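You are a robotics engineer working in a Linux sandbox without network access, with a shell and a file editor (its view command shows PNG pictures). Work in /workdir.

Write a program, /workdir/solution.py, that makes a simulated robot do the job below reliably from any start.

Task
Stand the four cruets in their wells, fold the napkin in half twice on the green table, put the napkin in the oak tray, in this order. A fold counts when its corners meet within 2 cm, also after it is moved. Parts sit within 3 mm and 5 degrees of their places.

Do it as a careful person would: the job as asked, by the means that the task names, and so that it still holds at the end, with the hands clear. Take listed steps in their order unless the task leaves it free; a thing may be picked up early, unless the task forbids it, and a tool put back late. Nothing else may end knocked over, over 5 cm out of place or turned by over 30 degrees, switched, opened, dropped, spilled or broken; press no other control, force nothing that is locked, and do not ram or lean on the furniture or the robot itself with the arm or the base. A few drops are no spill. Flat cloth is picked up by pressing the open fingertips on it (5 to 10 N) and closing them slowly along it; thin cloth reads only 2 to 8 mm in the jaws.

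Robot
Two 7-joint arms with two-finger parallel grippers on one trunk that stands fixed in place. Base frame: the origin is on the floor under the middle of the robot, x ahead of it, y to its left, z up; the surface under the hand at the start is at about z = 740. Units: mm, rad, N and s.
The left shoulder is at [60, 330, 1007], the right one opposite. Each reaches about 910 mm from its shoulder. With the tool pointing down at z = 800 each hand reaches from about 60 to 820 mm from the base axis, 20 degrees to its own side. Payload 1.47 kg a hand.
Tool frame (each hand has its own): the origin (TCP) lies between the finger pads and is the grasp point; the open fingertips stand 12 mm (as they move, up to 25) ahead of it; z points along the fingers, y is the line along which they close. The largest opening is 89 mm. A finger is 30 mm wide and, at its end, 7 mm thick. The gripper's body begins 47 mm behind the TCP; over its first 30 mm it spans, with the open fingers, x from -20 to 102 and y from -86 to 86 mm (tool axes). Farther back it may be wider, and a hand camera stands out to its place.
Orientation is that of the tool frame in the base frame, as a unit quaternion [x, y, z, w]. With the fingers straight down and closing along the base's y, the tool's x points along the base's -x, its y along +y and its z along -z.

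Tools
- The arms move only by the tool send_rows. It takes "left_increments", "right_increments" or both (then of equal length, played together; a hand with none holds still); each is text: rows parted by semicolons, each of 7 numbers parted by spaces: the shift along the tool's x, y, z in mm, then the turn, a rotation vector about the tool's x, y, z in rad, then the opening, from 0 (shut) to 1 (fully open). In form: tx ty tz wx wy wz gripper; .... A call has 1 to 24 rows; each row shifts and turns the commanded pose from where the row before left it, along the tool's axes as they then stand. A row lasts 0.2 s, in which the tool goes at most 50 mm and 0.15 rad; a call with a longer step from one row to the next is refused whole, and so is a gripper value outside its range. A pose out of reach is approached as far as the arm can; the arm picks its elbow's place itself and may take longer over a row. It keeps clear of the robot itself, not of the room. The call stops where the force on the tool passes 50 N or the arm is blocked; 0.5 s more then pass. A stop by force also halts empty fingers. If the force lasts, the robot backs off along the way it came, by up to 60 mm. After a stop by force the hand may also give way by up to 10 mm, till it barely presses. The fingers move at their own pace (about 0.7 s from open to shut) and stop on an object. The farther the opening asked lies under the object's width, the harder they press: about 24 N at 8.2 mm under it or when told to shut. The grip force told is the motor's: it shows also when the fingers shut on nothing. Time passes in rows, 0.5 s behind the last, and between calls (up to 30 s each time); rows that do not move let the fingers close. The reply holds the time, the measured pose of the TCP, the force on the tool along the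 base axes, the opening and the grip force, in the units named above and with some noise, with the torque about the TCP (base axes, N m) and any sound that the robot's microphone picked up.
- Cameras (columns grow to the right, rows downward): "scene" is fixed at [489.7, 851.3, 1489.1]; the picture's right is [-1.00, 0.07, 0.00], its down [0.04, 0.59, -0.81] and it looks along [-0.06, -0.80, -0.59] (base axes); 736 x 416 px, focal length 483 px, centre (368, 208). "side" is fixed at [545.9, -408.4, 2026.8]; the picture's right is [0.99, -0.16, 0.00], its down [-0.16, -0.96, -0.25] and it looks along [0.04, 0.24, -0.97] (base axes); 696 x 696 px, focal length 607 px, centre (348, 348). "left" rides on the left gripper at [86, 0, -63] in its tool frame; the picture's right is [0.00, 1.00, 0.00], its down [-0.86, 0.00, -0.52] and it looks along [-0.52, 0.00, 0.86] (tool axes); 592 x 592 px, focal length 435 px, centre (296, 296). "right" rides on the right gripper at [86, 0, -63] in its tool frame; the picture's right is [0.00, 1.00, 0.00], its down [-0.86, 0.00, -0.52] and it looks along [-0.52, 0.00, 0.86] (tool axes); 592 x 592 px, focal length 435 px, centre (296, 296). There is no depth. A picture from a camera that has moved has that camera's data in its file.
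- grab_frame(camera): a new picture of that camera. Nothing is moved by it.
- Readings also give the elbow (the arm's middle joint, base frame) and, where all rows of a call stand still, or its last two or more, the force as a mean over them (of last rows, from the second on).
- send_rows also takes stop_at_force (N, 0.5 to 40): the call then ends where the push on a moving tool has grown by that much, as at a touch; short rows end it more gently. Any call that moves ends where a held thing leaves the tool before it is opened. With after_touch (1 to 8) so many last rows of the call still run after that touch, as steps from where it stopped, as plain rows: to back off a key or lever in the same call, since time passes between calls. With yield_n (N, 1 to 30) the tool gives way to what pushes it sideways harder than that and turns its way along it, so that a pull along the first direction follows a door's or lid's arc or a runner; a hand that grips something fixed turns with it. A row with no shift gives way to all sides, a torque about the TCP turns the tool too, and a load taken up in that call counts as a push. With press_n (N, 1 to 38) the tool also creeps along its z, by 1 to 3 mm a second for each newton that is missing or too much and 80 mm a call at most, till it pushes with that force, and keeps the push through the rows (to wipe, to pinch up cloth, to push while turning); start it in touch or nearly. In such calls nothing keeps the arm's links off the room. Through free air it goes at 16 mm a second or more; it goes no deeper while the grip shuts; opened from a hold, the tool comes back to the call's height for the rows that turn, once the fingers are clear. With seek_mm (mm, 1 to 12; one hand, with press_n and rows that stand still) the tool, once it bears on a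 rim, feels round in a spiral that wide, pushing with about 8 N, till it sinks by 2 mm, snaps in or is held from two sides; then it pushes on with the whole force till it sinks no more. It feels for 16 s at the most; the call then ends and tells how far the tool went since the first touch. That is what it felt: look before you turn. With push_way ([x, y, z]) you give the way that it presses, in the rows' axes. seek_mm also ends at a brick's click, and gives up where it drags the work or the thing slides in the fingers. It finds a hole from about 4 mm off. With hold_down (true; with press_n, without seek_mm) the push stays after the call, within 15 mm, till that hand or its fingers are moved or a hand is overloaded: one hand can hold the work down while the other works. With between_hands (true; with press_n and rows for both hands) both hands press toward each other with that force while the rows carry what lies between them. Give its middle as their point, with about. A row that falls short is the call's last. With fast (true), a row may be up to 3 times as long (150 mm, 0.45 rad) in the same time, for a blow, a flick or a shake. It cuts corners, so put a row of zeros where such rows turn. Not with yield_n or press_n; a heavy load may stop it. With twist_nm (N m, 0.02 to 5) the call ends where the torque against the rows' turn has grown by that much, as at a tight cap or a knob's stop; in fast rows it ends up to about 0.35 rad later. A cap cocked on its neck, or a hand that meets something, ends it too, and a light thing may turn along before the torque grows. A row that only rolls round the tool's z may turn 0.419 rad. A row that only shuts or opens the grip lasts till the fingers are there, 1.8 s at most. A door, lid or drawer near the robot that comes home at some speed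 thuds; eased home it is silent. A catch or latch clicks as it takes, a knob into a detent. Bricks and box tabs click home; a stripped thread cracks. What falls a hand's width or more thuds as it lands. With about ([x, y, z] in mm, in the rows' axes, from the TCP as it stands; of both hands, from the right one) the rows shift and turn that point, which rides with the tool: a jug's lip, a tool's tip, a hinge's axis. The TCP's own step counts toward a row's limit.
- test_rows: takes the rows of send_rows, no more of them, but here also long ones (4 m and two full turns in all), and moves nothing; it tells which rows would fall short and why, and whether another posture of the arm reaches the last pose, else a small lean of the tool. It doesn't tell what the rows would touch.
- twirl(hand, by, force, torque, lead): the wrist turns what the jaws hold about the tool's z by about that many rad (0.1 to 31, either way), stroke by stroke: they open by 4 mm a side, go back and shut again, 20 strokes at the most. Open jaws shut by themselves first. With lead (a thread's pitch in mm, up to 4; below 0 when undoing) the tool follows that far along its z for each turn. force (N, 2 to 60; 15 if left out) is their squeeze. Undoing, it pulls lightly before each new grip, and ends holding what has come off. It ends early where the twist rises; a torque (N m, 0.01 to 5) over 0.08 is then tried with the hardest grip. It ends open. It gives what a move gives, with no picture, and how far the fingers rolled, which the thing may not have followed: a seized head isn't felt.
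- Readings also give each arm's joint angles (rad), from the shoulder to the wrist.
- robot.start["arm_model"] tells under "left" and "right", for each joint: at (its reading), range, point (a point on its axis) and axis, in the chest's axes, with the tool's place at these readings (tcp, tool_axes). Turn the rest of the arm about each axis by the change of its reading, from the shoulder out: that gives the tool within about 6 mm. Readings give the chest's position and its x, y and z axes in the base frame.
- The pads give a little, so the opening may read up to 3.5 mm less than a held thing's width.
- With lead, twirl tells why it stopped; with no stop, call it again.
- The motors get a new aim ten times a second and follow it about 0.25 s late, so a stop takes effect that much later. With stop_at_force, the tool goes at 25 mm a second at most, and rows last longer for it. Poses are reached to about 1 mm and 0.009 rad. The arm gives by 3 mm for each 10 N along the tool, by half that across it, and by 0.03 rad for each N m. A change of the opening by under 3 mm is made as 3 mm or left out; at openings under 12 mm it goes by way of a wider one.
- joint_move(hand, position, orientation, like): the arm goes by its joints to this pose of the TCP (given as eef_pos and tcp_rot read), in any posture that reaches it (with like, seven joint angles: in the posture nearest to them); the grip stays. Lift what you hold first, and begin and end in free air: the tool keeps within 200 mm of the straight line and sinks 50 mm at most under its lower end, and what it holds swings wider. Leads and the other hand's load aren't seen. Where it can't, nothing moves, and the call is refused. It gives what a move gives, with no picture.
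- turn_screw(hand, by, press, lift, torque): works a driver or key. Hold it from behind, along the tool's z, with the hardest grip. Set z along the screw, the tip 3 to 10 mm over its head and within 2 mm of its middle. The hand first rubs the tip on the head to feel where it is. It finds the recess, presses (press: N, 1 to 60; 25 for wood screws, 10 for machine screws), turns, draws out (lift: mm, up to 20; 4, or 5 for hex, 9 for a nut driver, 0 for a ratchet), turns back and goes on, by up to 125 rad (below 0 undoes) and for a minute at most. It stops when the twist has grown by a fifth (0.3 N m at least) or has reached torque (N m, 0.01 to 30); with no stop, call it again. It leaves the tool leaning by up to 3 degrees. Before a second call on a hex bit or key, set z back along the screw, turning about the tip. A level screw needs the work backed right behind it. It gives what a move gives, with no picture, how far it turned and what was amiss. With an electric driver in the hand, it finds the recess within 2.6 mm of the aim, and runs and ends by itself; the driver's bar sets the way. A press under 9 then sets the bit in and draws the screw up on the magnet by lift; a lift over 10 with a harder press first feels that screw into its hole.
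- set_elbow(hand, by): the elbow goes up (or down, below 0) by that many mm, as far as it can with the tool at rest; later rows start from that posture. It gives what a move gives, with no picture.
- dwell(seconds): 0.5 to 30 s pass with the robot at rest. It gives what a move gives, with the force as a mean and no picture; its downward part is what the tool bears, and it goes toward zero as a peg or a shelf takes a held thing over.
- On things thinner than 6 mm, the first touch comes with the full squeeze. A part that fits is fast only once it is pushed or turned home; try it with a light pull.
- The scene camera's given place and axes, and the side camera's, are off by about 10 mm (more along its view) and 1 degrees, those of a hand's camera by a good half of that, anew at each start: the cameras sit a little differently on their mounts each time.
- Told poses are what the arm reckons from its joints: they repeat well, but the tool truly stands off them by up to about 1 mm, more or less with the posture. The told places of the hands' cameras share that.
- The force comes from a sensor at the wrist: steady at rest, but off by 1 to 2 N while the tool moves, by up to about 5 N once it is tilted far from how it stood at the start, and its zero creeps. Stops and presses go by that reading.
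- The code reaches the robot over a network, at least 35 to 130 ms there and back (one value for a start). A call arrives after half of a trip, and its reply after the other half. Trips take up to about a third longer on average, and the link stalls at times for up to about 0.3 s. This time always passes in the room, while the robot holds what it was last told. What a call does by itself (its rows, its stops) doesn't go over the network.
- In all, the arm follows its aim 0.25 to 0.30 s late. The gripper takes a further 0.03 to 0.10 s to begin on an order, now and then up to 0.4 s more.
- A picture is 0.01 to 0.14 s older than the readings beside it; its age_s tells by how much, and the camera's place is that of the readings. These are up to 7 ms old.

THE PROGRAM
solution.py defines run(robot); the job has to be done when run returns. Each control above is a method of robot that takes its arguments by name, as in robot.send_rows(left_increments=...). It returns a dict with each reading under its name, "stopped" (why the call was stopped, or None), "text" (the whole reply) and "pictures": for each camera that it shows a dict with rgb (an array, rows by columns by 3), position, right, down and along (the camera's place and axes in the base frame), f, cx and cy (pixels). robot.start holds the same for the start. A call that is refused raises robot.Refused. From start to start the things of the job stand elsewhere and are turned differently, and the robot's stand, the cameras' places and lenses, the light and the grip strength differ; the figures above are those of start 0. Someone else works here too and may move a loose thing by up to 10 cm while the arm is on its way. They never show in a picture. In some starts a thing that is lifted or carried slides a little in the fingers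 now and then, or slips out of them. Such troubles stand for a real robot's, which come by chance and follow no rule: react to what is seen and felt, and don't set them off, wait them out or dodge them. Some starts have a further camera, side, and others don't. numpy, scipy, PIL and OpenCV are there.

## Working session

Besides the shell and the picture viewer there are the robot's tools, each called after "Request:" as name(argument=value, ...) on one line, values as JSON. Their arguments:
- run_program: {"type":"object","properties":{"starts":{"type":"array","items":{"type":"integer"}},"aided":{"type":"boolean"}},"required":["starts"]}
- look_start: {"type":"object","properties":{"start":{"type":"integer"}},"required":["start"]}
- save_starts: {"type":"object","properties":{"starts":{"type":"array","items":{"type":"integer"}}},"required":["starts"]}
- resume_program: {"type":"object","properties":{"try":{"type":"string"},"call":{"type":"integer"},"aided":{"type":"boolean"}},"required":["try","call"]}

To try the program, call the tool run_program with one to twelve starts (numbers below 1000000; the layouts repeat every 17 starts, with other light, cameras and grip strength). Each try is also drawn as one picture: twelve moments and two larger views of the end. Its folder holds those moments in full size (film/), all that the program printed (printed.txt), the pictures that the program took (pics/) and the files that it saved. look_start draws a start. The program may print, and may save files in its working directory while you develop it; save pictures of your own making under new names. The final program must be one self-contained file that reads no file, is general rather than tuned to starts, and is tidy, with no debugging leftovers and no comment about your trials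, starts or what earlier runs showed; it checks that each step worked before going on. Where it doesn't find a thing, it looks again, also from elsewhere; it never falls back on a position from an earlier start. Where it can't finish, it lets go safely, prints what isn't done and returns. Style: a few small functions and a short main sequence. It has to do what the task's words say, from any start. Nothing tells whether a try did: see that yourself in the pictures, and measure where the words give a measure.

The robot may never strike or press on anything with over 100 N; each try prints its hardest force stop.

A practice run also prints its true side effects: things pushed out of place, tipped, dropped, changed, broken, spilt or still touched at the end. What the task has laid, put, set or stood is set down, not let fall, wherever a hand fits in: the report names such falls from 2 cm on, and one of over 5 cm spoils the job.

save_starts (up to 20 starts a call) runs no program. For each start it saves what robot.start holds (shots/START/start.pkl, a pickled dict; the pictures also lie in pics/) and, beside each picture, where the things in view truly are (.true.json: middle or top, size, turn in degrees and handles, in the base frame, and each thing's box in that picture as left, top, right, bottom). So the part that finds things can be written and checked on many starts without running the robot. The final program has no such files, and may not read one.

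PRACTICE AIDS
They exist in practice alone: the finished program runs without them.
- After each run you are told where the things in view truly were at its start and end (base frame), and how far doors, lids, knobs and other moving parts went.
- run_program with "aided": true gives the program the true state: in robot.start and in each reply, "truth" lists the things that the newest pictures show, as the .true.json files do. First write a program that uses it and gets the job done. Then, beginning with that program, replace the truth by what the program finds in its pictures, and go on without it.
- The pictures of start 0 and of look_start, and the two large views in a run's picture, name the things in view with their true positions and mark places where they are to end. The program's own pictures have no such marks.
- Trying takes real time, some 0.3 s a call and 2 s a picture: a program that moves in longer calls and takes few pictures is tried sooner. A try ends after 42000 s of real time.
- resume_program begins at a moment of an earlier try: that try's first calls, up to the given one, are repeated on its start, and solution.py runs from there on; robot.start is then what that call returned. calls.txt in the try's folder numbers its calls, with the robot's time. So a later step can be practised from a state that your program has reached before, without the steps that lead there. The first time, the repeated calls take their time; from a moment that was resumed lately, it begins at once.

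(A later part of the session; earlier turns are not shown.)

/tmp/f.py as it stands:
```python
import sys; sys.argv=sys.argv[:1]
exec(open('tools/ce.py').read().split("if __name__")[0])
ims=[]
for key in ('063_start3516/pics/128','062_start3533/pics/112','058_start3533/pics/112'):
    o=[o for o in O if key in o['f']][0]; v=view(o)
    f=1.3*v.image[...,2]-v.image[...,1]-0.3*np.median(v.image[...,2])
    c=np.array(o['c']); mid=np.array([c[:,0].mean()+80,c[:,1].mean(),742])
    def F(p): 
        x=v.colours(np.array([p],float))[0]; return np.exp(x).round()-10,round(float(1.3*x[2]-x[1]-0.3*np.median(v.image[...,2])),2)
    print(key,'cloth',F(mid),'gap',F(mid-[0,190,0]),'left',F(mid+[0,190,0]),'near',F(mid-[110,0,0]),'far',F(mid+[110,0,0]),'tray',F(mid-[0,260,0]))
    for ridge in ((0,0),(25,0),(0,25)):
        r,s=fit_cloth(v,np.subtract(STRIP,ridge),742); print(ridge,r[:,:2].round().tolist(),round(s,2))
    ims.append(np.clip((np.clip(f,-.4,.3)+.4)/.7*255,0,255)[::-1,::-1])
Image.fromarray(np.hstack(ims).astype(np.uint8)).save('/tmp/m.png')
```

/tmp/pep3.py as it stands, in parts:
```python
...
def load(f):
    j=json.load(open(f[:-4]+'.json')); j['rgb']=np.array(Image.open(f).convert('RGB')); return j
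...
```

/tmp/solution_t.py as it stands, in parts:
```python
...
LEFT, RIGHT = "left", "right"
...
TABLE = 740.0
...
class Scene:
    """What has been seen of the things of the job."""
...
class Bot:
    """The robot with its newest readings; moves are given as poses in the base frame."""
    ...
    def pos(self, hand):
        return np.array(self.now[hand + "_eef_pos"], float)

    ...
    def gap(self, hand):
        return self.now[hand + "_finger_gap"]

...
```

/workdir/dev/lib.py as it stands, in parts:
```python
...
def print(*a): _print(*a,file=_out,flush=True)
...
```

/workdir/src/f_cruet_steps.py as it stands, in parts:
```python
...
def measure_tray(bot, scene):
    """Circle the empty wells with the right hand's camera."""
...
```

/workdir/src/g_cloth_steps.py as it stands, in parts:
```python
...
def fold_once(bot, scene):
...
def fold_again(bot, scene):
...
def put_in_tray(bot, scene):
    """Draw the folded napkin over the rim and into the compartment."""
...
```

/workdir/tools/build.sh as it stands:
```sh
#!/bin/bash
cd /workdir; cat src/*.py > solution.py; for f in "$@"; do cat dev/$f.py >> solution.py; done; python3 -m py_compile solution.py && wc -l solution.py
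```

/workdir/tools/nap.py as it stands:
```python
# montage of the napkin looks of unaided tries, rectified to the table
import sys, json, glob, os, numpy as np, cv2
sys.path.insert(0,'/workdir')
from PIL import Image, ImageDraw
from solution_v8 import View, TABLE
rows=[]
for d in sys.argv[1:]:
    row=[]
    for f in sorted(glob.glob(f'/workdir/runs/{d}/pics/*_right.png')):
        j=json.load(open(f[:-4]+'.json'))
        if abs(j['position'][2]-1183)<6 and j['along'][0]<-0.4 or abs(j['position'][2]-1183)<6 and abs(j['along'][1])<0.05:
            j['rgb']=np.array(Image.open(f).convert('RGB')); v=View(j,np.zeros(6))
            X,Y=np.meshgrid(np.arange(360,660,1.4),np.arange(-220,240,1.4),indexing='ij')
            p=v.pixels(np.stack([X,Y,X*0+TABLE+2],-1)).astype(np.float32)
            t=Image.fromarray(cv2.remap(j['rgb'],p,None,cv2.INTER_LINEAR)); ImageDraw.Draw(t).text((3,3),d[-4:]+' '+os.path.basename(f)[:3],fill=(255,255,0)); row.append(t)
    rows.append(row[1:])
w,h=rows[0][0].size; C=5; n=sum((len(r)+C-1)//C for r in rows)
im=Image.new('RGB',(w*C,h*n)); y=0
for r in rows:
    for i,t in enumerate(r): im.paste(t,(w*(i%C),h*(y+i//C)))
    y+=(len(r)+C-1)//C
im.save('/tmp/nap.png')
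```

Request:
run_program(starts=[3717,3718,3719,3720,3721,3722,3723,3724,3725,3726,3727,3728])

```text
start 3717: the program ran to its end; ended at 422 s after 301 calls; force stops 0; side effects: none; picture: runs/101_start3717/film.png
truly, at the start (base frame, mm): salt shaker middle [424.0, 228.0, 771.0], turned 151.0 degrees; pepper shaker middle [724.0, 218.0, 773.0], turned 13.0 degrees; vinegar cruet middle [520.0, 232.0, 785.0], turned 95.0 degrees; oil cruet middle [713.0, 292.0, 785.0], turned -131.0 degrees; napkin middle [518.0, 11.0, 741.0], its own corners [[707.0, -134.0, 741.0], [661.0, 200.0, 741.0], [329.0, 154.0, 741.0], [371.0, -174.0, 741.0]], 100% lying open; green table top [695.0, -33.0, 740.0], turned 90.0 degrees; oak tray top [474.0, -330.0, 748.0], turned 90.0 degrees; oak tray middle [510.0, -330.0, 752.0], turned -90.0 degrees
truly, at the end (base frame, mm): salt shaker middle [630.0, -232.0, 779.0], turned -155.0 degrees; pepper shaker middle [630.0, -289.0, 781.0], turned -3.0 degrees; vinegar cruet middle [630.0, -349.0, 793.0], turned 83.0 degrees; oil cruet middle [630.0, -417.0, 793.0], turned -150.0 degrees; napkin middle [473.0, -329.0, 750.0], its own corners [[394.0, -248.0, 750.0], [395.0, -247.0, 750.0], [393.0, -246.0, 751.0], [394.0, -251.0, 749.0]], 25% lying open; green table top [695.0, -33.0, 740.0], turned 90.0 degrees; oak tray top [474.0, -330.0, 748.0], turned 90.0 degrees; oak tray middle [510.0, -330.0, 752.0], turned -90.0 degrees; tray leaflet middle [928.0, -227.0, 873.0], turned -94.0 degrees
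The cruets stand in their wells and the folded napkin lies in the tray.

start 3718: the program ran to its end; ended at 447 s after 330 calls; force stops 0; side effects: none; picture: runs/101_start3718/film.png
truly, at the start (base frame, mm): salt shaker middle [403.0, 198.0, 771.0], turned -10.0 degrees; pepper shaker middle [772.0, 210.0, 773.0], turned -160.0 degrees; vinegar cruet middle [435.0, 279.0, 785.0], turned -93.0 degrees; oil cruet middle [553.0, 280.0, 785.0], turned 90.0 degrees; napkin middle [595.0, -18.0, 741.0], its own corners [[786.0, -160.0, 741.0], [736.0, 173.0, 741.0], [404.0, 122.0, 741.0], [450.0, -205.0, 741.0]], 100% lying open; green table top [745.0, -83.0, 740.0], turned 90.0 degrees; oak tray top [524.0, -380.0, 748.0], turned 90.0 degrees; oak tray middle [560.0, -380.0, 752.0], turned -90.0 degrees
truly, at the end (base frame, mm): salt shaker middle [679.0, -282.0, 779.0], turned -16.0 degrees; pepper shaker middle [680.0, -336.0, 781.0], turned -171.0 degrees; vinegar cruet middle [679.0, -399.0, 793.0], turned -105.0 degrees; oil cruet middle [681.0, -467.0, 793.0], turned 78.0 degrees; napkin middle [526.0, -380.0, 750.0], its own corners [[453.0, -293.0, 749.0], [453.0, -292.0, 750.0], [451.0, -292.0, 751.0], [452.0, -298.0, 749.0]], 26% lying open; green table top [745.0, -83.0, 740.0], turned 90.0 degrees; oak tray top [524.0, -380.0, 748.0], turned 90.0 degrees; oak tray middle [560.0, -380.0, 752.0], turned -90.0 degrees; tray leaflet middle [935.0, -325.0, 873.0], turned -95.0 degrees
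The cruets stand in their wells and the folded napkin lies in the tray.

start 3719: the program ran to its end; ended at 431 s after 292 calls; force stops 0; side effects: none; picture: runs/101_start3719/film.png
truly, at the start (base frame, mm): salt shaker middle [390.0, 163.0, 771.0], turned -85.0 degrees; pepper shaker middle [387.0, 339.0, 773.0], turned -53.0 degrees; vinegar cruet middle [342.0, 250.0, 785.0], turned -61.0 degrees; oil cruet middle [699.0, 331.0, 785.0], turned 25.0 degrees; napkin middle [417.0, -29.0, 741.0], its own corners [[605.0, -175.0, 741.0], [562.0, 158.0, 741.0], [229.0, 115.0, 741.0], [268.0, -213.0, 741.0]], 100% lying open; green table top [595.0, -83.0, 740.0], turned 90.0 degrees; oak tray top [374.0, -380.0, 748.0], turned 90.0 degrees; oak tray middle [410.0, -380.0, 752.0], turned -90.0 degrees
truly, at the end (base frame, mm): salt shaker middle [529.0, -281.0, 779.0], turned -81.0 degrees; pepper shaker middle [530.0, -336.0, 781.0], turned -107.0 degrees; vinegar cruet middle [530.0, -397.0, 793.0], turned -64.0 degrees; oil cruet middle [529.0, -464.0, 793.0], turned 13.0 degrees; napkin middle [373.0, -377.0, 750.0], its own corners [[296.0, -294.0, 749.0], [294.0, -294.0, 750.0], [293.0, -294.0, 752.0], [296.0, -297.0, 749.0]], 26% lying open; green table top [595.0, -83.0, 740.0], turned 90.0 degrees; oak tray top [374.0, -379.0, 748.0], turned 90.0 degrees; oak tray middle [410.0, -379.0, 752.0], turned -90.0 degrees; tray leaflet middle [771.0, -316.0, 873.0], turned -97.0 degrees
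The cruets stand in their wells and the folded napkin lies in the tray.

start 3720: the program ran to its end; ended at 454 s after 334 calls; force stops 0; side effects: none; picture: runs/101_start3720/film.png
truly, at the start (base frame, mm): salt shaker middle [550.0, 281.0, 771.0], turned -129.0 degrees; pepper shaker middle [653.0, 342.0, 773.0], turned 91.0 degrees; vinegar cruet middle [408.0, 330.0, 785.0], turned 123.0 degrees; oil cruet middle [737.0, 279.0, 785.0], turned -90.0 degrees; napkin middle [521.0, 6.0, 741.0], its own corners [[701.0, -150.0, 741.0], [675.0, 186.0, 741.0], [341.0, 160.0, 741.0], [363.0, -171.0, 741.0]], 100% lying open; green table top [695.0, -33.0, 740.0], turned 90.0 degrees; oak tray top [474.0, -330.0, 748.0], turned 90.0 degrees; oak tray middle [510.0, -330.0, 752.0], turned -90.0 degrees
truly, at the end (base frame, mm): salt shaker middle [629.0, -233.0, 779.0], turned -116.0 degrees; pepper shaker middle [629.0, -287.0, 781.0], turned 55.0 degrees; vinegar cruet middle [630.0, -350.0, 793.0], turned 109.0 degrees; oil cruet middle [631.0, -418.0, 793.0], turned -108.0 degrees; napkin middle [473.0, -329.0, 750.0], its own corners [[395.0, -247.0, 750.0], [396.0, -246.0, 750.0], [394.0, -246.0, 751.0], [392.0, -253.0, 749.0]], 26% lying open; green table top [695.0, -33.0, 740.0], turned 90.0 degrees; oak tray top [474.0, -330.0, 748.0], turned 90.0 degrees; oak tray middle [510.0, -330.0, 752.0], turned -90.0 degrees; tray leaflet middle [840.0, -302.0, 873.0], turned -93.0 degrees
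The cruets stand in their wells and the folded napkin lies in the tray.

start 3721: the program ran to its end; ended at 474 s after 348 calls; force stops 0; side effects: none; picture: runs/101_start3721/film.png
truly, at the start (base frame, mm): salt shaker middle [736.0, 235.0, 771.0], turned -85.0 degrees; pepper shaker middle [496.0, 252.0, 773.0], turned -148.0 degrees; vinegar cruet middle [276.0, 271.0, 785.0], turned 28.0 degrees; oil cruet middle [433.0, 206.0, 785.0], turned -1.0 degrees; napkin middle [419.0, -33.0, 741.0], its own corners [[617.0, -167.0, 741.0], [552.0, 164.0, 741.0], [223.0, 98.0, 741.0], [283.0, -227.0, 741.0]], 100% lying open; green table top [595.0, -83.0, 740.0], turned 90.0 degrees; oak tray top [374.0, -380.0, 748.0], turned 90.0 degrees; oak tray middle [410.0, -380.0, 752.0], turned -90.0 degrees
truly, at the end (base frame, mm): salt shaker middle [531.0, -280.0, 779.0], turned -102.0 degrees; pepper shaker middle [531.0, -334.0, 781.0], turned -155.0 degrees; vinegar cruet middle [531.0, -395.0, 793.0], turned 33.0 degrees; oil cruet middle [532.0, -463.0, 793.0], turned -3.0 degrees; napkin middle [374.0, -376.0, 750.0], its own corners [[296.0, -293.0, 750.0], [295.0, -293.0, 751.0], [294.0, -292.0, 752.0], [297.0, -295.0, 749.0]], 26% lying open; green table top [595.0, -83.0, 740.0], turned 90.0 degrees; oak tray top [375.0, -378.0, 748.0], turned 90.0 degrees; oak tray middle [411.0, -378.0, 752.0], turned -90.0 degrees; tray leaflet middle [796.0, -339.0, 873.0], turned -75.0 degrees
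The cruets stand in their wells and the folded napkin lies in the tray.

start 3722: the program ran to its end; ended at 426 s after 316 calls; force stops 0; side effects: none; picture: runs/101_start3722/film.png
truly, at the start (base frame, mm): salt shaker middle [389.0, 217.0, 771.0], turned 177.0 degrees; pepper shaker middle [458.0, 300.0, 773.0], turned -67.0 degrees; vinegar cruet middle [601.0, 383.0, 785.0], turned -100.0 degrees; oil cruet middle [683.0, 265.0, 785.0], turned 56.0 degrees; napkin middle [578.0, 68.0, 742.0], its own corners [[768.0, -73.0, 741.0], [723.0, 249.0, 741.0], [390.0, 204.0, 740.0], [432.0, -116.0, 741.0]], 98% lying open; green table top [745.0, -33.0, 740.0], turned 90.0 degrees; oak tray top [524.0, -330.0, 748.0], turned 90.0 degrees; oak tray middle [560.0, -330.0, 752.0], turned -90.0 degrees
truly, at the end (base frame, mm): salt shaker middle [680.0, -233.0, 779.0], turned 168.0 degrees; pepper shaker middle [679.0, -287.0, 781.0], turned -79.0 degrees; vinegar cruet middle [680.0, -349.0, 793.0], turned -128.0 degrees; oil cruet middle [680.0, -417.0, 793.0], turned 34.0 degrees; napkin middle [522.0, -330.0, 750.0], its own corners [[446.0, -245.0, 749.0], [446.0, -245.0, 750.0], [444.0, -246.0, 751.0], [444.0, -251.0, 749.0]], 26% lying open; green table top [745.0, -33.0, 740.0], turned 90.0 degrees; oak tray top [524.0, -330.0, 748.0], turned 90.0 degrees; oak tray middle [560.0, -330.0, 752.0], turned -90.0 degrees; tray leaflet middle [978.0, -222.0, 873.0], turned -94.0 degrees
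The cruets stand in their wells and the folded napkin lies in the tray.

start 3723: the program ran to its end; ended at 414 s after 307 calls; force stops 0; side effects: none; picture: runs/101_start3723/film.png
truly, at the start (base frame, mm): salt shaker middle [670.0, 241.0, 771.0], turned 95.0 degrees; pepper shaker middle [401.0, 217.0, 773.0], turned 11.0 degrees; vinegar cruet middle [487.0, 240.0, 785.0], turned -128.0 degrees; oil cruet middle [587.0, 194.0, 785.0], turned 138.0 degrees; napkin middle [531.0, -85.0, 741.0], its own corners [[723.0, -226.0, 741.0], [671.0, 106.0, 741.0], [339.0, 54.0, 741.0], [387.0, -273.0, 741.0]], 100% lying open; green table top [695.0, -133.0, 740.0], turned 90.0 degrees; oak tray top [474.0, -430.0, 748.0], turned 90.0 degrees; oak tray middle [510.0, -430.0, 752.0], turned -90.0 degrees
truly, at the end (base frame, mm): salt shaker middle [629.0, -332.0, 779.0], turned 45.0 degrees; pepper shaker middle [630.0, -388.0, 781.0], turned 53.0 degrees; vinegar cruet middle [630.0, -449.0, 793.0], turned -139.0 degrees; oil cruet middle [630.0, -517.0, 793.0], turned 125.0 degrees; napkin middle [473.0, -429.0, 750.0], its own corners [[396.0, -345.0, 749.0], [395.0, -345.0, 750.0], [394.0, -346.0, 751.0], [395.0, -350.0, 749.0]], 25% lying open; green table top [695.0, -133.0, 740.0], turned 90.0 degrees; oak tray top [474.0, -430.0, 748.0], turned 90.0 degrees; oak tray middle [510.0, -430.0, 752.0], turned -90.0 degrees; tray leaflet middle [906.0, -317.0, 873.0], turned -104.0 degrees
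The cruets stand in their wells and the folded napkin lies in the tray.

start 3724: the program ran to its end; ended at 407 s after 292 calls; force stops 1, the hardest at 50 N; side effects: none; picture: runs/101_start3724/film.png
truly, at the start (base frame, mm): salt shaker middle [371.0, 152.0, 771.0], turned -142.0 degrees; pepper shaker middle [664.0, 115.0, 773.0], turned 132.0 degrees; vinegar cruet middle [674.0, 187.0, 785.0], turned 78.0 degrees; oil cruet middle [439.0, 161.0, 785.0], turned 8.0 degrees; napkin middle [467.0, -134.0, 741.0], its own corners [[650.0, -287.0, 741.0], [619.0, 48.0, 741.0], [284.0, 17.0, 741.0], [312.0, -313.0, 741.0]], 100% lying open; green table top [645.0, -183.0, 740.0], turned 90.0 degrees; oak tray top [424.0, -480.0, 748.0], turned 90.0 degrees; oak tray middle [460.0, -480.0, 752.0], turned -90.0 degrees
truly, at the end (base frame, mm): salt shaker middle [581.0, -383.0, 779.0], turned 124.0 degrees; pepper shaker middle [581.0, -438.0, 781.0], turned 108.0 degrees; vinegar cruet middle [580.0, -499.0, 793.0], turned 40.0 degrees; oil cruet middle [579.0, -567.0, 793.0], turned 6.0 degrees; napkin middle [424.0, -480.0, 750.0], its own corners [[348.0, -396.0, 750.0], [346.0, -395.0, 751.0], [345.0, -394.0, 752.0], [348.0, -398.0, 749.0]], 26% lying open; green table top [645.0, -183.0, 740.0], turned 90.0 degrees; oak tray top [424.0, -480.0, 748.0], turned 90.0 degrees; oak tray middle [460.0, -480.0, 752.0], turned -90.0 degrees; tray leaflet middle [832.0, -409.0, 873.0], turned -76.0 degrees
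The cruets stand in their wells and the folded napkin lies in the tray.

start 3725: the program ran to its end; ended at 577 s after 372 calls; force stops 0; side effects: none; picture: runs/101_start3725/film.png
truly, at the start (base frame, mm): salt shaker middle [296.0, 328.0, 771.0], turned -48.0 degrees; pepper shaker middle [296.0, 390.0, 773.0], turned -177.0 degrees; vinegar cruet middle [480.0, 376.0, 785.0], turned 64.0 degrees; oil cruet middle [706.0, 302.0, 785.0], turned 84.0 degrees; napkin middle [445.0, 82.0, 741.0], its own corners [[636.0, -60.0, 741.0], [586.0, 272.0, 741.0], [254.0, 222.0, 741.0], [300.0, -106.0, 741.0]], 100% lying open; green table top [595.0, 17.0, 740.0], turned 90.0 degrees; oak tray top [374.0, -280.0, 748.0], turned 90.0 degrees; oak tray middle [410.0, -280.0, 752.0], turned -90.0 degrees
truly, at the end (base frame, mm): salt shaker middle [531.0, -183.0, 779.0], turned -80.0 degrees; pepper shaker middle [531.0, -239.0, 781.0], turned 136.0 degrees; vinegar cruet middle [531.0, -299.0, 793.0], turned 34.0 degrees; oil cruet middle [531.0, -366.0, 793.0], turned 67.0 degrees; napkin middle [375.0, -279.0, 750.0], its own corners [[299.0, -196.0, 750.0], [296.0, -195.0, 751.0], [295.0, -195.0, 752.0], [299.0, -199.0, 749.0]], 26% lying open; green table top [595.0, 17.0, 740.0], turned 90.0 degrees; oak tray top [374.0, -280.0, 748.0], turned 90.0 degrees; oak tray middle [410.0, -280.0, 752.0], turned -90.0 degrees; tray leaflet middle [816.0, -183.0, 873.0], turned -99.0 degrees
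The cruets stand in their wells and the folded napkin lies in the tray.

start 3726: the program ran to its end; ended at 428 s after 311 calls; force stops 0; side effects: none; picture: runs/101_start3726/film.png
truly, at the start (base frame, mm): salt shaker middle [350.0, 285.0, 771.0], turned 160.0 degrees; pepper shaker middle [638.0, 226.0, 773.0], turned -82.0 degrees; vinegar cruet middle [701.0, 211.0, 785.0], turned -20.0 degrees; oil cruet middle [471.0, 261.0, 785.0], turned -67.0 degrees; napkin middle [494.0, -27.0, 741.0], its own corners [[690.0, -162.0, 741.0], [627.0, 168.0, 741.0], [298.0, 106.0, 741.0], [356.0, -219.0, 741.0]], 100% lying open; green table top [695.0, -83.0, 740.0], turned 90.0 degrees; oak tray top [474.0, -380.0, 748.0], turned 90.0 degrees; oak tray middle [510.0, -380.0, 752.0], turned -90.0 degrees
truly, at the end (base frame, mm): salt shaker middle [632.0, -283.0, 779.0], turned 155.0 degrees; pepper shaker middle [632.0, -339.0, 781.0], turned -100.0 degrees; vinegar cruet middle [631.0, -399.0, 793.0], turned -36.0 degrees; oil cruet middle [631.0, -467.0, 793.0], turned -79.0 degrees; napkin middle [476.0, -378.0, 750.0], its own corners [[400.0, -295.0, 749.0], [400.0, -293.0, 750.0], [399.0, -293.0, 751.0], [398.0, -299.0, 749.0]], 26% lying open; green table top [695.0, -83.0, 740.0], turned 90.0 degrees; oak tray top [475.0, -380.0, 748.0], turned 90.0 degrees; oak tray middle [511.0, -380.0, 752.0], turned -90.0 degrees; tray leaflet middle [867.0, -306.0, 873.0], turned -92.0 degrees
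The cruets stand in their wells and the folded napkin lies in the tray.

start 3727: the program ran to its end; ended at 698 s after 481 calls; force stops 0; side effects: none; picture: runs/101_start3727/film.png
truly, at the start (base frame, mm): salt shaker middle [575.0, 254.0, 771.0], turned 114.0 degrees; pepper shaker middle [456.0, 369.0, 773.0], turned 58.0 degrees; vinegar cruet middle [428.0, 229.0, 785.0], turned -125.0 degrees; oil cruet middle [605.0, 356.0, 785.0], turned -62.0 degrees; napkin middle [563.0, 6.0, 741.0], its own corners [[766.0, -120.0, 741.0], [689.0, 204.0, 741.0], [362.0, 130.0, 741.0], [434.0, -193.0, 741.0]], 100% lying open; green table top [745.0, -33.0, 740.0], turned 90.0 degrees; oak tray top [524.0, -330.0, 748.0], turned 90.0 degrees
truly, at the end (base frame, mm): salt shaker middle [681.0, -233.0, 779.0], turned 97.0 degrees; pepper shaker middle [680.0, -289.0, 781.0], turned 11.0 degrees; vinegar cruet middle [679.0, -349.0, 793.0], turned -123.0 degrees; oil cruet middle [680.0, -417.0, 793.0], turned -92.0 degrees; napkin middle [522.0, -334.0, 751.0], its own corners [[451.0, -245.0, 750.0], [450.0, -248.0, 751.0], [422.0, -280.0, 749.0], [447.0, -249.0, 749.0]], 28% lying open; green table top [745.0, -33.0, 740.0], turned 90.0 degrees; oak tray top [524.0, -330.0, 748.0], turned 90.0 degrees; oak tray middle [560.0, -330.0, 752.0], turned -90.0 degrees; tray leaflet middle [968.0, -187.0, 873.0], turned -73.0 degrees
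Stopped: the corners of the napkin have come apart on the way into the tray. Not done: put it in the tray.

start 3728: the program ran to its end; ended at 397 s after 302 calls; force stops 0; side effects: none; picture: runs/101_start3728/film.png
truly, at the start (base frame, mm): salt shaker middle [573.0, 268.0, 771.0], turned 22.0 degrees; pepper shaker middle [443.0, 366.0, 773.0], turned 58.0 degrees; vinegar cruet middle [382.0, 187.0, 785.0], turned 175.0 degrees; oil cruet middle [310.0, 232.0, 785.0], turned -35.0 degrees; napkin middle [445.0, -18.0, 741.0], its own corners [[636.0, -160.0, 741.0], [586.0, 173.0, 741.0], [254.0, 122.0, 741.0], [300.0, -205.0, 741.0]], 100% lying open; green table top [595.0, -83.0, 740.0], turned 90.0 degrees; oak tray top [374.0, -380.0, 748.0], turned 90.0 degrees; oak tray middle [410.0, -380.0, 752.0], turned -90.0 degrees; tray leaflet middle [770.0, -246.0, 873.0], turned -98.0 degrees
truly, at the end (base frame, mm): salt shaker middle [530.0, -281.0, 779.0], turned 0.0 degrees; pepper shaker middle [530.0, -337.0, 781.0], turned 22.0 degrees; vinegar cruet middle [531.0, -399.0, 793.0], turned 147.0 degrees; oil cruet middle [532.0, -466.0, 793.0], turned -37.0 degrees; napkin middle [375.0, -378.0, 750.0], its own corners [[299.0, -295.0, 750.0], [297.0, -294.0, 751.0], [296.0, -294.0, 752.0], [298.0, -298.0, 749.0]], 26% lying open; green table top [595.0, -83.0, 740.0], turned 90.0 degrees; oak tray top [375.0, -379.0, 748.0], turned 90.0 degrees; oak tray middle [411.0, -379.0, 752.0], turned -90.0 degrees; tray leaflet middle [770.0, -246.0, 873.0], turned -98.0 degrees
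The cruets stand in their wells and the folded napkin lies in the tray.
```

```bash
cd /workdir; python3 tools/nap.py 101_start3727; head -3 runs/101_start3727/calls.txt | cut -c1-200; grep -n -i "stop" runs/101_start3724/calls.txt | grep -v stop_at | cut -c1-220 | head; ls runs/101_start3727/pics/*.png | xargs -n1 basename | tr '\n' ' '
```

```text
1 1.3 s joint_move
2 2.5 s joint_move
3 3.8 s joint_move
000_left.png 000_right.png 000_scene.png 000_side.png 010_right.png 016_right.png 019_right.png 021_right.png 023_right.png 026_right.png 028_right.png 038_left.png 042_left.png 046_left.png 050_left.png 053_left.png 055_left.png 061_left.png 074_right.png 078_right.png 081_right.png 083_right.png 090_right.png 096_right.png 105_right.png 108_left.png 112_left.png 115_left.png 117_left.png 124_left.png 127_left.png 147_right.png 150_right.png 176_right.png 178_right.png 182_right.png 185_right.png 188_right.png 190_right.png 195_right.png 200_right.png 208_right.png 212_right.png 215_right.png 219_right.png 221_right.png 230_right.png 236_right.png 243_right.png 248_left.png 251_left.png 254_left.png 256_left.png 263_left.png 273_right.png 276_right.png 280_right.png 282_right.png 288_right.png 293_right.png 301_right.png 304_right.png 308_right.png 329_right.png 358_right.png 377_right.png 406_right.png 425_right.png 454_right.png 473_right.png 505_right.png 509_right.png 526_right.png 
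```

View /tmp/nap.png

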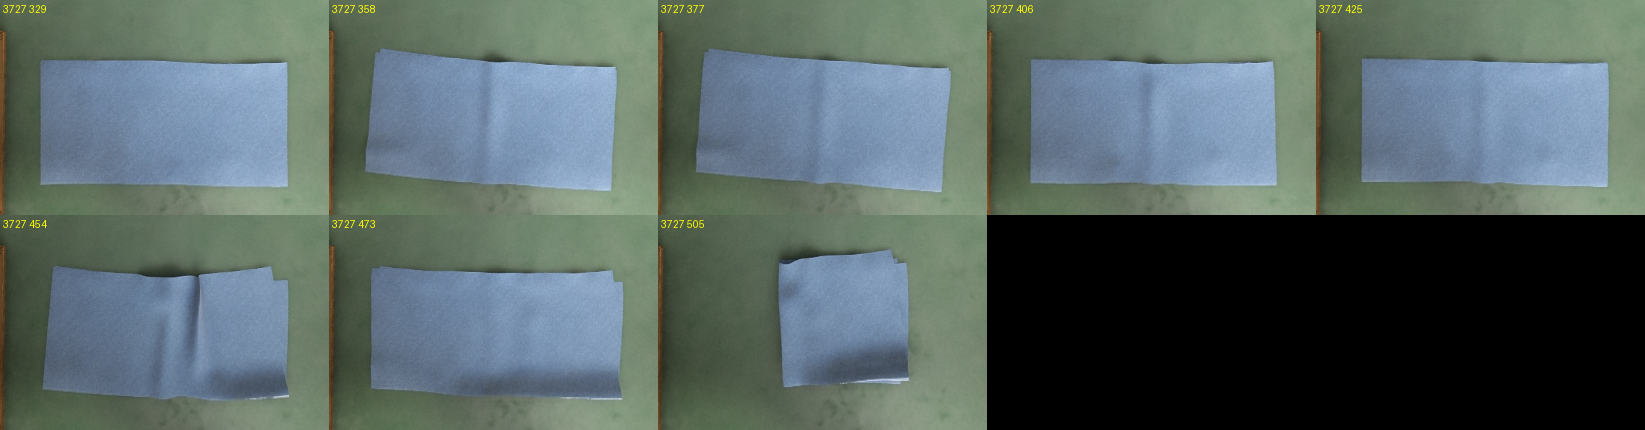

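```bash
cd /workdir; python3 - <<'E'
import glob,json,os,collections
C=collections.Counter()
for d in sorted(glob.glob('runs/*_start*')):
    if not os.path.exists(d+'/printed.txt') or os.path.exists(d+'/log.txt'): continue
    k=int(d.split('start')[1][:6].split('_')[0])
    if k<3600: continue
    n=0
    for f in sorted(glob.glob(d+'/pics/*_right.json')):
        j=json.load(open(f))
        if abs(j['position'][2]-1183)<6 and abs(j['along'][1])<0.05: n+=1
    C[n]+=1
    if n>3: print(d[5:],k%17,n,open(d+'/printed.txt').read().strip()[:60])
print(C)
E
sed -n '225,292p' runs/101_start3724/calls.txt | tr '\n' ';' | cut -c1-2500; ls runs/101_start3724 runs/101_start3724/film
```

```text
051_start3605 1 14 Stopped: the fingers do not get hold of both layers of the n
051_start3610 6 14 Stopped: the fingers do not get hold of both layers of the n
051_start3611 7 15 Stopped: the fingers do not get hold of both layers of the n
051_start3614 10 5 The cruets stand in their wells and the folded napkin lies i
069_start3621 0 4 The cruets stand in their wells and the folded napkin lies i
069_start3622 1 5 The cruets stand in their wells and the folded napkin lies i
069_start3623 2 4 The cruets stand in their wells and the folded napkin lies i
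069_start3624 3 4 The cruets stand in their wells and the folded napkin lies i
069_start3625 4 4 The cruets stand in their wells and the folded napkin lies i
069_start3626 5 5 The cruets stand in their wells and the folded napkin lies i
069_start3627 6 4 The cruets stand in their wells and the folded napkin lies i
069_start3628 7 4 The cruets stand in their wells and the folded napkin lies i
069_start3629 8 4 The cruets stand in their wells and the folded napkin lies i
069_start3630 9 4 The cruets stand in their wells and the folded napkin lies i
069_start3631 10 4 The cruets stand in their wells and the folded napkin lies i
069_start3632 11 4 The cruets stand in their wells and the folded napkin lies i
073_start3641 3 7 The cruets stand in their wells and the folded napkin lies i
079_start3654 16 5 The cruets stand in their wells and the folded napkin lies i
080_start3658 3 4 The cruets stand in their wells and the folded napkin lies i
080_start3659 4 4 The cruets stand in their wells and the folded napkin lies i
080_start3666 11 4 The cruets stand in their wells and the folded napkin lies i
082_start3670 15 4 The cruets stand in their wells and the folded napkin lies i
082_start3676 4 8 Stopped: the fingers get no hold of the folded napkin. Not d
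084_start3680 8 7 Stopped: the corners of the napkin have come apart on the wa
084_start3691 2 4 The cruets stand in their wells and the folded napkin lies i
093_start3705 16 4 Stopped: the corners of the first fold do not meet. Not done
101_start3727 4 9 Stopped: the corners of the napkin have come apart on the wa
Counter({3: 92, 4: 16, 0: 5, 5: 4, 14: 2, 7: 2, 15: 1, 8: 1, 9: 1})
225 279.9 s joint_move;226 281.4 s send_rows;227 282.4 s send_rows;228 283.6 s send_rows;229 297.0 s send_rows;230 299.0 s send_rows;231 300.6 s send_rows;232 302.6 s send_rows;233 304.7 s send_rows;234 308.0 s send_rows;235 309.4 s send_rows;236 310.8 s send_rows;237 313.0 s send_rows;238 314.2 s joint_move;239 316.2 s joint_move;240 317.6 s joint_move;241 319.8 s joint_move;242 321.2 s joint_move;243 321.2 s grab_frame;244 324.0 s joint_move;245 325.2 s joint_move;246 327.3 s joint_move;247 329.3 s joint_move;248 331.3 s joint_move;249 332.4 s joint_move;250 334.4 s send_rows;251 337.0 s send_rows;252 338.1 s send_rows;253 339.9 s send_rows;254 341.7 s send_rows;255 344.2 s send_rows;256 345.8 s send_rows;257 347.8 s send_rows;258 349.8 s send_rows;259 353.0 s send_rows;260 353.9 s send_rows;261 354.9 s send_rows;262 357.1 s send_rows;263 359.9 s send_rows;264 362.1 s joint_move;265 363.5 s joint_move;266 366.1 s joint_move;267 367.4 s joint_move;268 368.7 s joint_move;269 370.0 s joint_move;270 370.0 s grab_frame;271 372.3 s joint_move;272 373.6 s joint_move;273 374.9 s joint_move;274 376.3 s joint_move;275 376.3 s grab_frame;276 379.3 s joint_move;277 381.3 s joint_move;278 383.1 s send_rows;279 384.1 s send_rows;280 385.2 s send_rows;281 388.2 s send_rows;282 389.8 s send_rows;283 390.6 s send_rows;284 394.0 s send_rows;285 396.2 s send_rows;286 398.2 s send_rows;287 399.4 s send_rows;288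 401.0 s send_rows;289 403.1 s send_rows;290 404.9 s joint_move;291 406.5 s joint_move;292 406.6 s grab_frame;
runs/101_start3724:
calls.txt
film
film.png
pics
printed.txt
solution.py

runs/101_start3724/film:
00_0s.png
01_25s.png
02_50s.png
03_76s.png
04_98s.png
05_125s.png
06_148s.png
07_187s.png
08_223s.png
09_275s.png
10_331s.png
11_407s.png
```

```bash
cd /workdir; awk '$1>=296' runs/101_start3727/calls.txt | awk '{printf "%s:%s:%s ", $1,$2,substr($4,1,1)}'; echo; cat dev/e51.py | head -40; ls dev/e5*
```

```text
296:418.0:s 297:420.0:s 298:421.7:s 299:422.9:s 300:425.0:s 301:427.1:s 302:428.7:s 303:429.9:s 304:430.9:s 305:432.6:s 306:433.4:s 307:435.1:s 308:436.5:s 309:439.4:s 310:441.4:j 311:443.3:j 312:444.4:j 313:446.1:j 314:447.3:j 315:448.5:j 316:448.6:g 317:450.4:j 318:452.0:j 319:453.9:j 320:455.2:j 321:456.6:j 322:459.0:s 323:459.9:s 324:461.1:s 325:463.1:s 326:463.9:s 327:464.8:s 328:466.2:s 329:467.5:j 330:468.9:j 331:470.1:j 332:471.7:j 333:473.2:j 334:473.2:g 335:475.2:j 336:476.3:j 337:478.9:j 338:480.8:j 339:482.0:j 340:483.1:j 341:485.2:s 342:486.4:s 343:487.4:s 344:489.1:s 345:490.9:s 346:492.7:s 347:494.3:s 348:495.4:s 349:496.4:s 350:498.0:s 351:499.3:s 352:500.8:s 353:502.4:s 354:506.0:s 355:507.8:j 356:510.3:j 357:511.4:j 358:512.9:j 359:514.0:j 360:515.1:j 361:515.1:g 362:517.0:j 363:518.5:j 364:519.8:j 365:521.7:j 366:523.1:j 367:525.4:s 368:526.6:s 369:527.7:s 370:529.7:s 371:530.5:s 372:531.5:s 373:532.8:s 374:534.0:j 375:535.5:j 376:537.4:j 377:539.0:j 378:540.5:j 379:540.6:g 380:543.4:j 381:544.6:j 382:546.7:j 383:548.5:j 384:549.6:j 385:550.8:j 386:552.7:s 387:554.7:s 388:555.8:s 389:557.0:s 390:559.1:s 391:565.8:s 392:567.4:s 393:568.9:s 394:570.1:s 395:571.1:s 396:573.4:s 397:574.1:s 398:575.6:s 399:577.9:s 400:580.6:s 401:582.6:j 402:584.3:j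 403:585.5:j 404:587.1:j 405:588.2:j 406:589.2:j 407:589.3:g 408:591.2:j 409:593.5:j 410:594.7:j 411:596.6:j 412:598.2:s 413:599.8:s 414:600.9:s 415:602.1:s 416:604.1:s 417:604.8:s 418:606.6:s 419:608.0:s 420:609.4:j 421:611.5:j 422:613.0:j 423:614.6:j 424:614.6:g 425:616.6:j 426:618.5:j 427:620.6:j 428:622.5:j 429:623.6:j 430:624.8:j 431:626.9:s 432:628.8:s 433:629.8:s 434:631.5:s 435:633.4:s 436:636.1:s 437:637.6:s 438:639.4:s 439:641.5:s 440:644.7:s 441:646.0:s 442:647.5:s 443:648.6:s 444:649.4:s 445:650.3:s 446:653.8:j 447:655.5:j 448:657.0:j 449:658.5:j 450:659.4:s 451:660.9:j 452:662.1:j 453:663.3:j 454:663.4:g 455:665.0:j 456:666.1:j 457:667.3:j 458:667.4:g 459:669.3:j 460:671.1:j 461:672.6:s 462:673.6:s 463:674.8:s 464:677.6:s 465:679.1:s 466:680.1:s 467:682.0:s 468:684.0:s 469:686.0:s 470:687.0:s 471:688.7:s 472:690.9:s 473:692.4:j 474:694.0:j 475:694.1:g 476:695.2:s 477:696.0:s 478:696.8:s 479:697.5:s 

_TRAY=[559.9,-331.3,0.0]
def _peek(bot,tag):
    bot.look(RIGHT); t=K.get('napkin'); c=np.array(t['own_corners'])
    print(tag,bot.now['time_s'],bot.pos(RIGHT),bot.gap(RIGHT),bot.now['right_grasp_force'],bot.now['right_force'],(c[2]-c[1])[:2],c[0])
def _run(robot):
    bot,scene=Bot(robot),Scene(); scene.tray=np.array(_TRAY); bot.asked[RIGHT]=0
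    _peek(bot,'pinched')
    bot.grip([RIGHT],[0,0]); _peek(bot,'0')
    bot.grip([RIGHT],[3.2]); _peek(bot,'3.2')
    bot.grip([RIGHT],[0]); _peek(bot,'0')
    bot.play({RIGHT: [(bot.pos(RIGHT) + UP * 18, bot.rot(RIGHT), 0)] * 5}); _peek(bot,'lifted')
    bot.go(RIGHT, at(bot.pos(RIGHT) - unit(91) * 10, TABLE + 50), step=20); _peek(bot,'50')
    for left, z in ((190, 90), (60, 90), (-65, 50)):
        bot.go(RIGHT, on_tray(scene.tray, COMPARTMENT_AHEAD + 2, left, TABLE + z), down(scene.tray[2] - 180), step=20)
    _peek(bot,str(left))
dev/e5.py
dev/e50.py
dev/e51.py
dev/e52.py
dev/e53.py
```

```bash
cd /workdir; cat > dev/e54.py <<'E'

# readings of the grips for the second fold, in a run without the cruets
def _g(bot): return [(bot.gap(h),bot.now[h+'_grasp_force'],round(bot.pos(h)[2]-TABLE,1),bot.now[h+'_force']) for h in (LEFT,RIGHT)]
for _n in ('bear_on','slide','squeeze'):
    def _mk(f,n):
        def g(bot,*a,**k):
            r=f(bot,*a,**k); print('   ',n,_g(bot)); return r
        return g
    globals()[_n]=_mk(globals()[_n],_n)
_th=thickness
def thickness(bot,h):
    r=_th(bot,h); print('    thick',h,round(r,2),_g(bot)); return r
def _run(robot):
    bot,scene=Bot(robot),Scene(); measure_tray(bot,scene)
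    try:
        fold_once(bot,scene); print('SECOND'); fold_again(bot,scene); put_in_tray(bot,scene)
    except Failed as e: print('Stopped',e)
E
tools/build.sh log e54; ls tools
```

```text
1351 solution.py
build.sh
c2.py
ce.py
cl.sh
crop.py
cs.py
cyc.py
ex.sh
grip.py
held.py
lay.py
mont.py
mount.py
nap.py
nth.sh
pics.py
pin.py
pm.py
pv.py
pv2.py
r44.sh
r45.sh
res.sh
seq.py
spots.py
sq.py
summ.py
```

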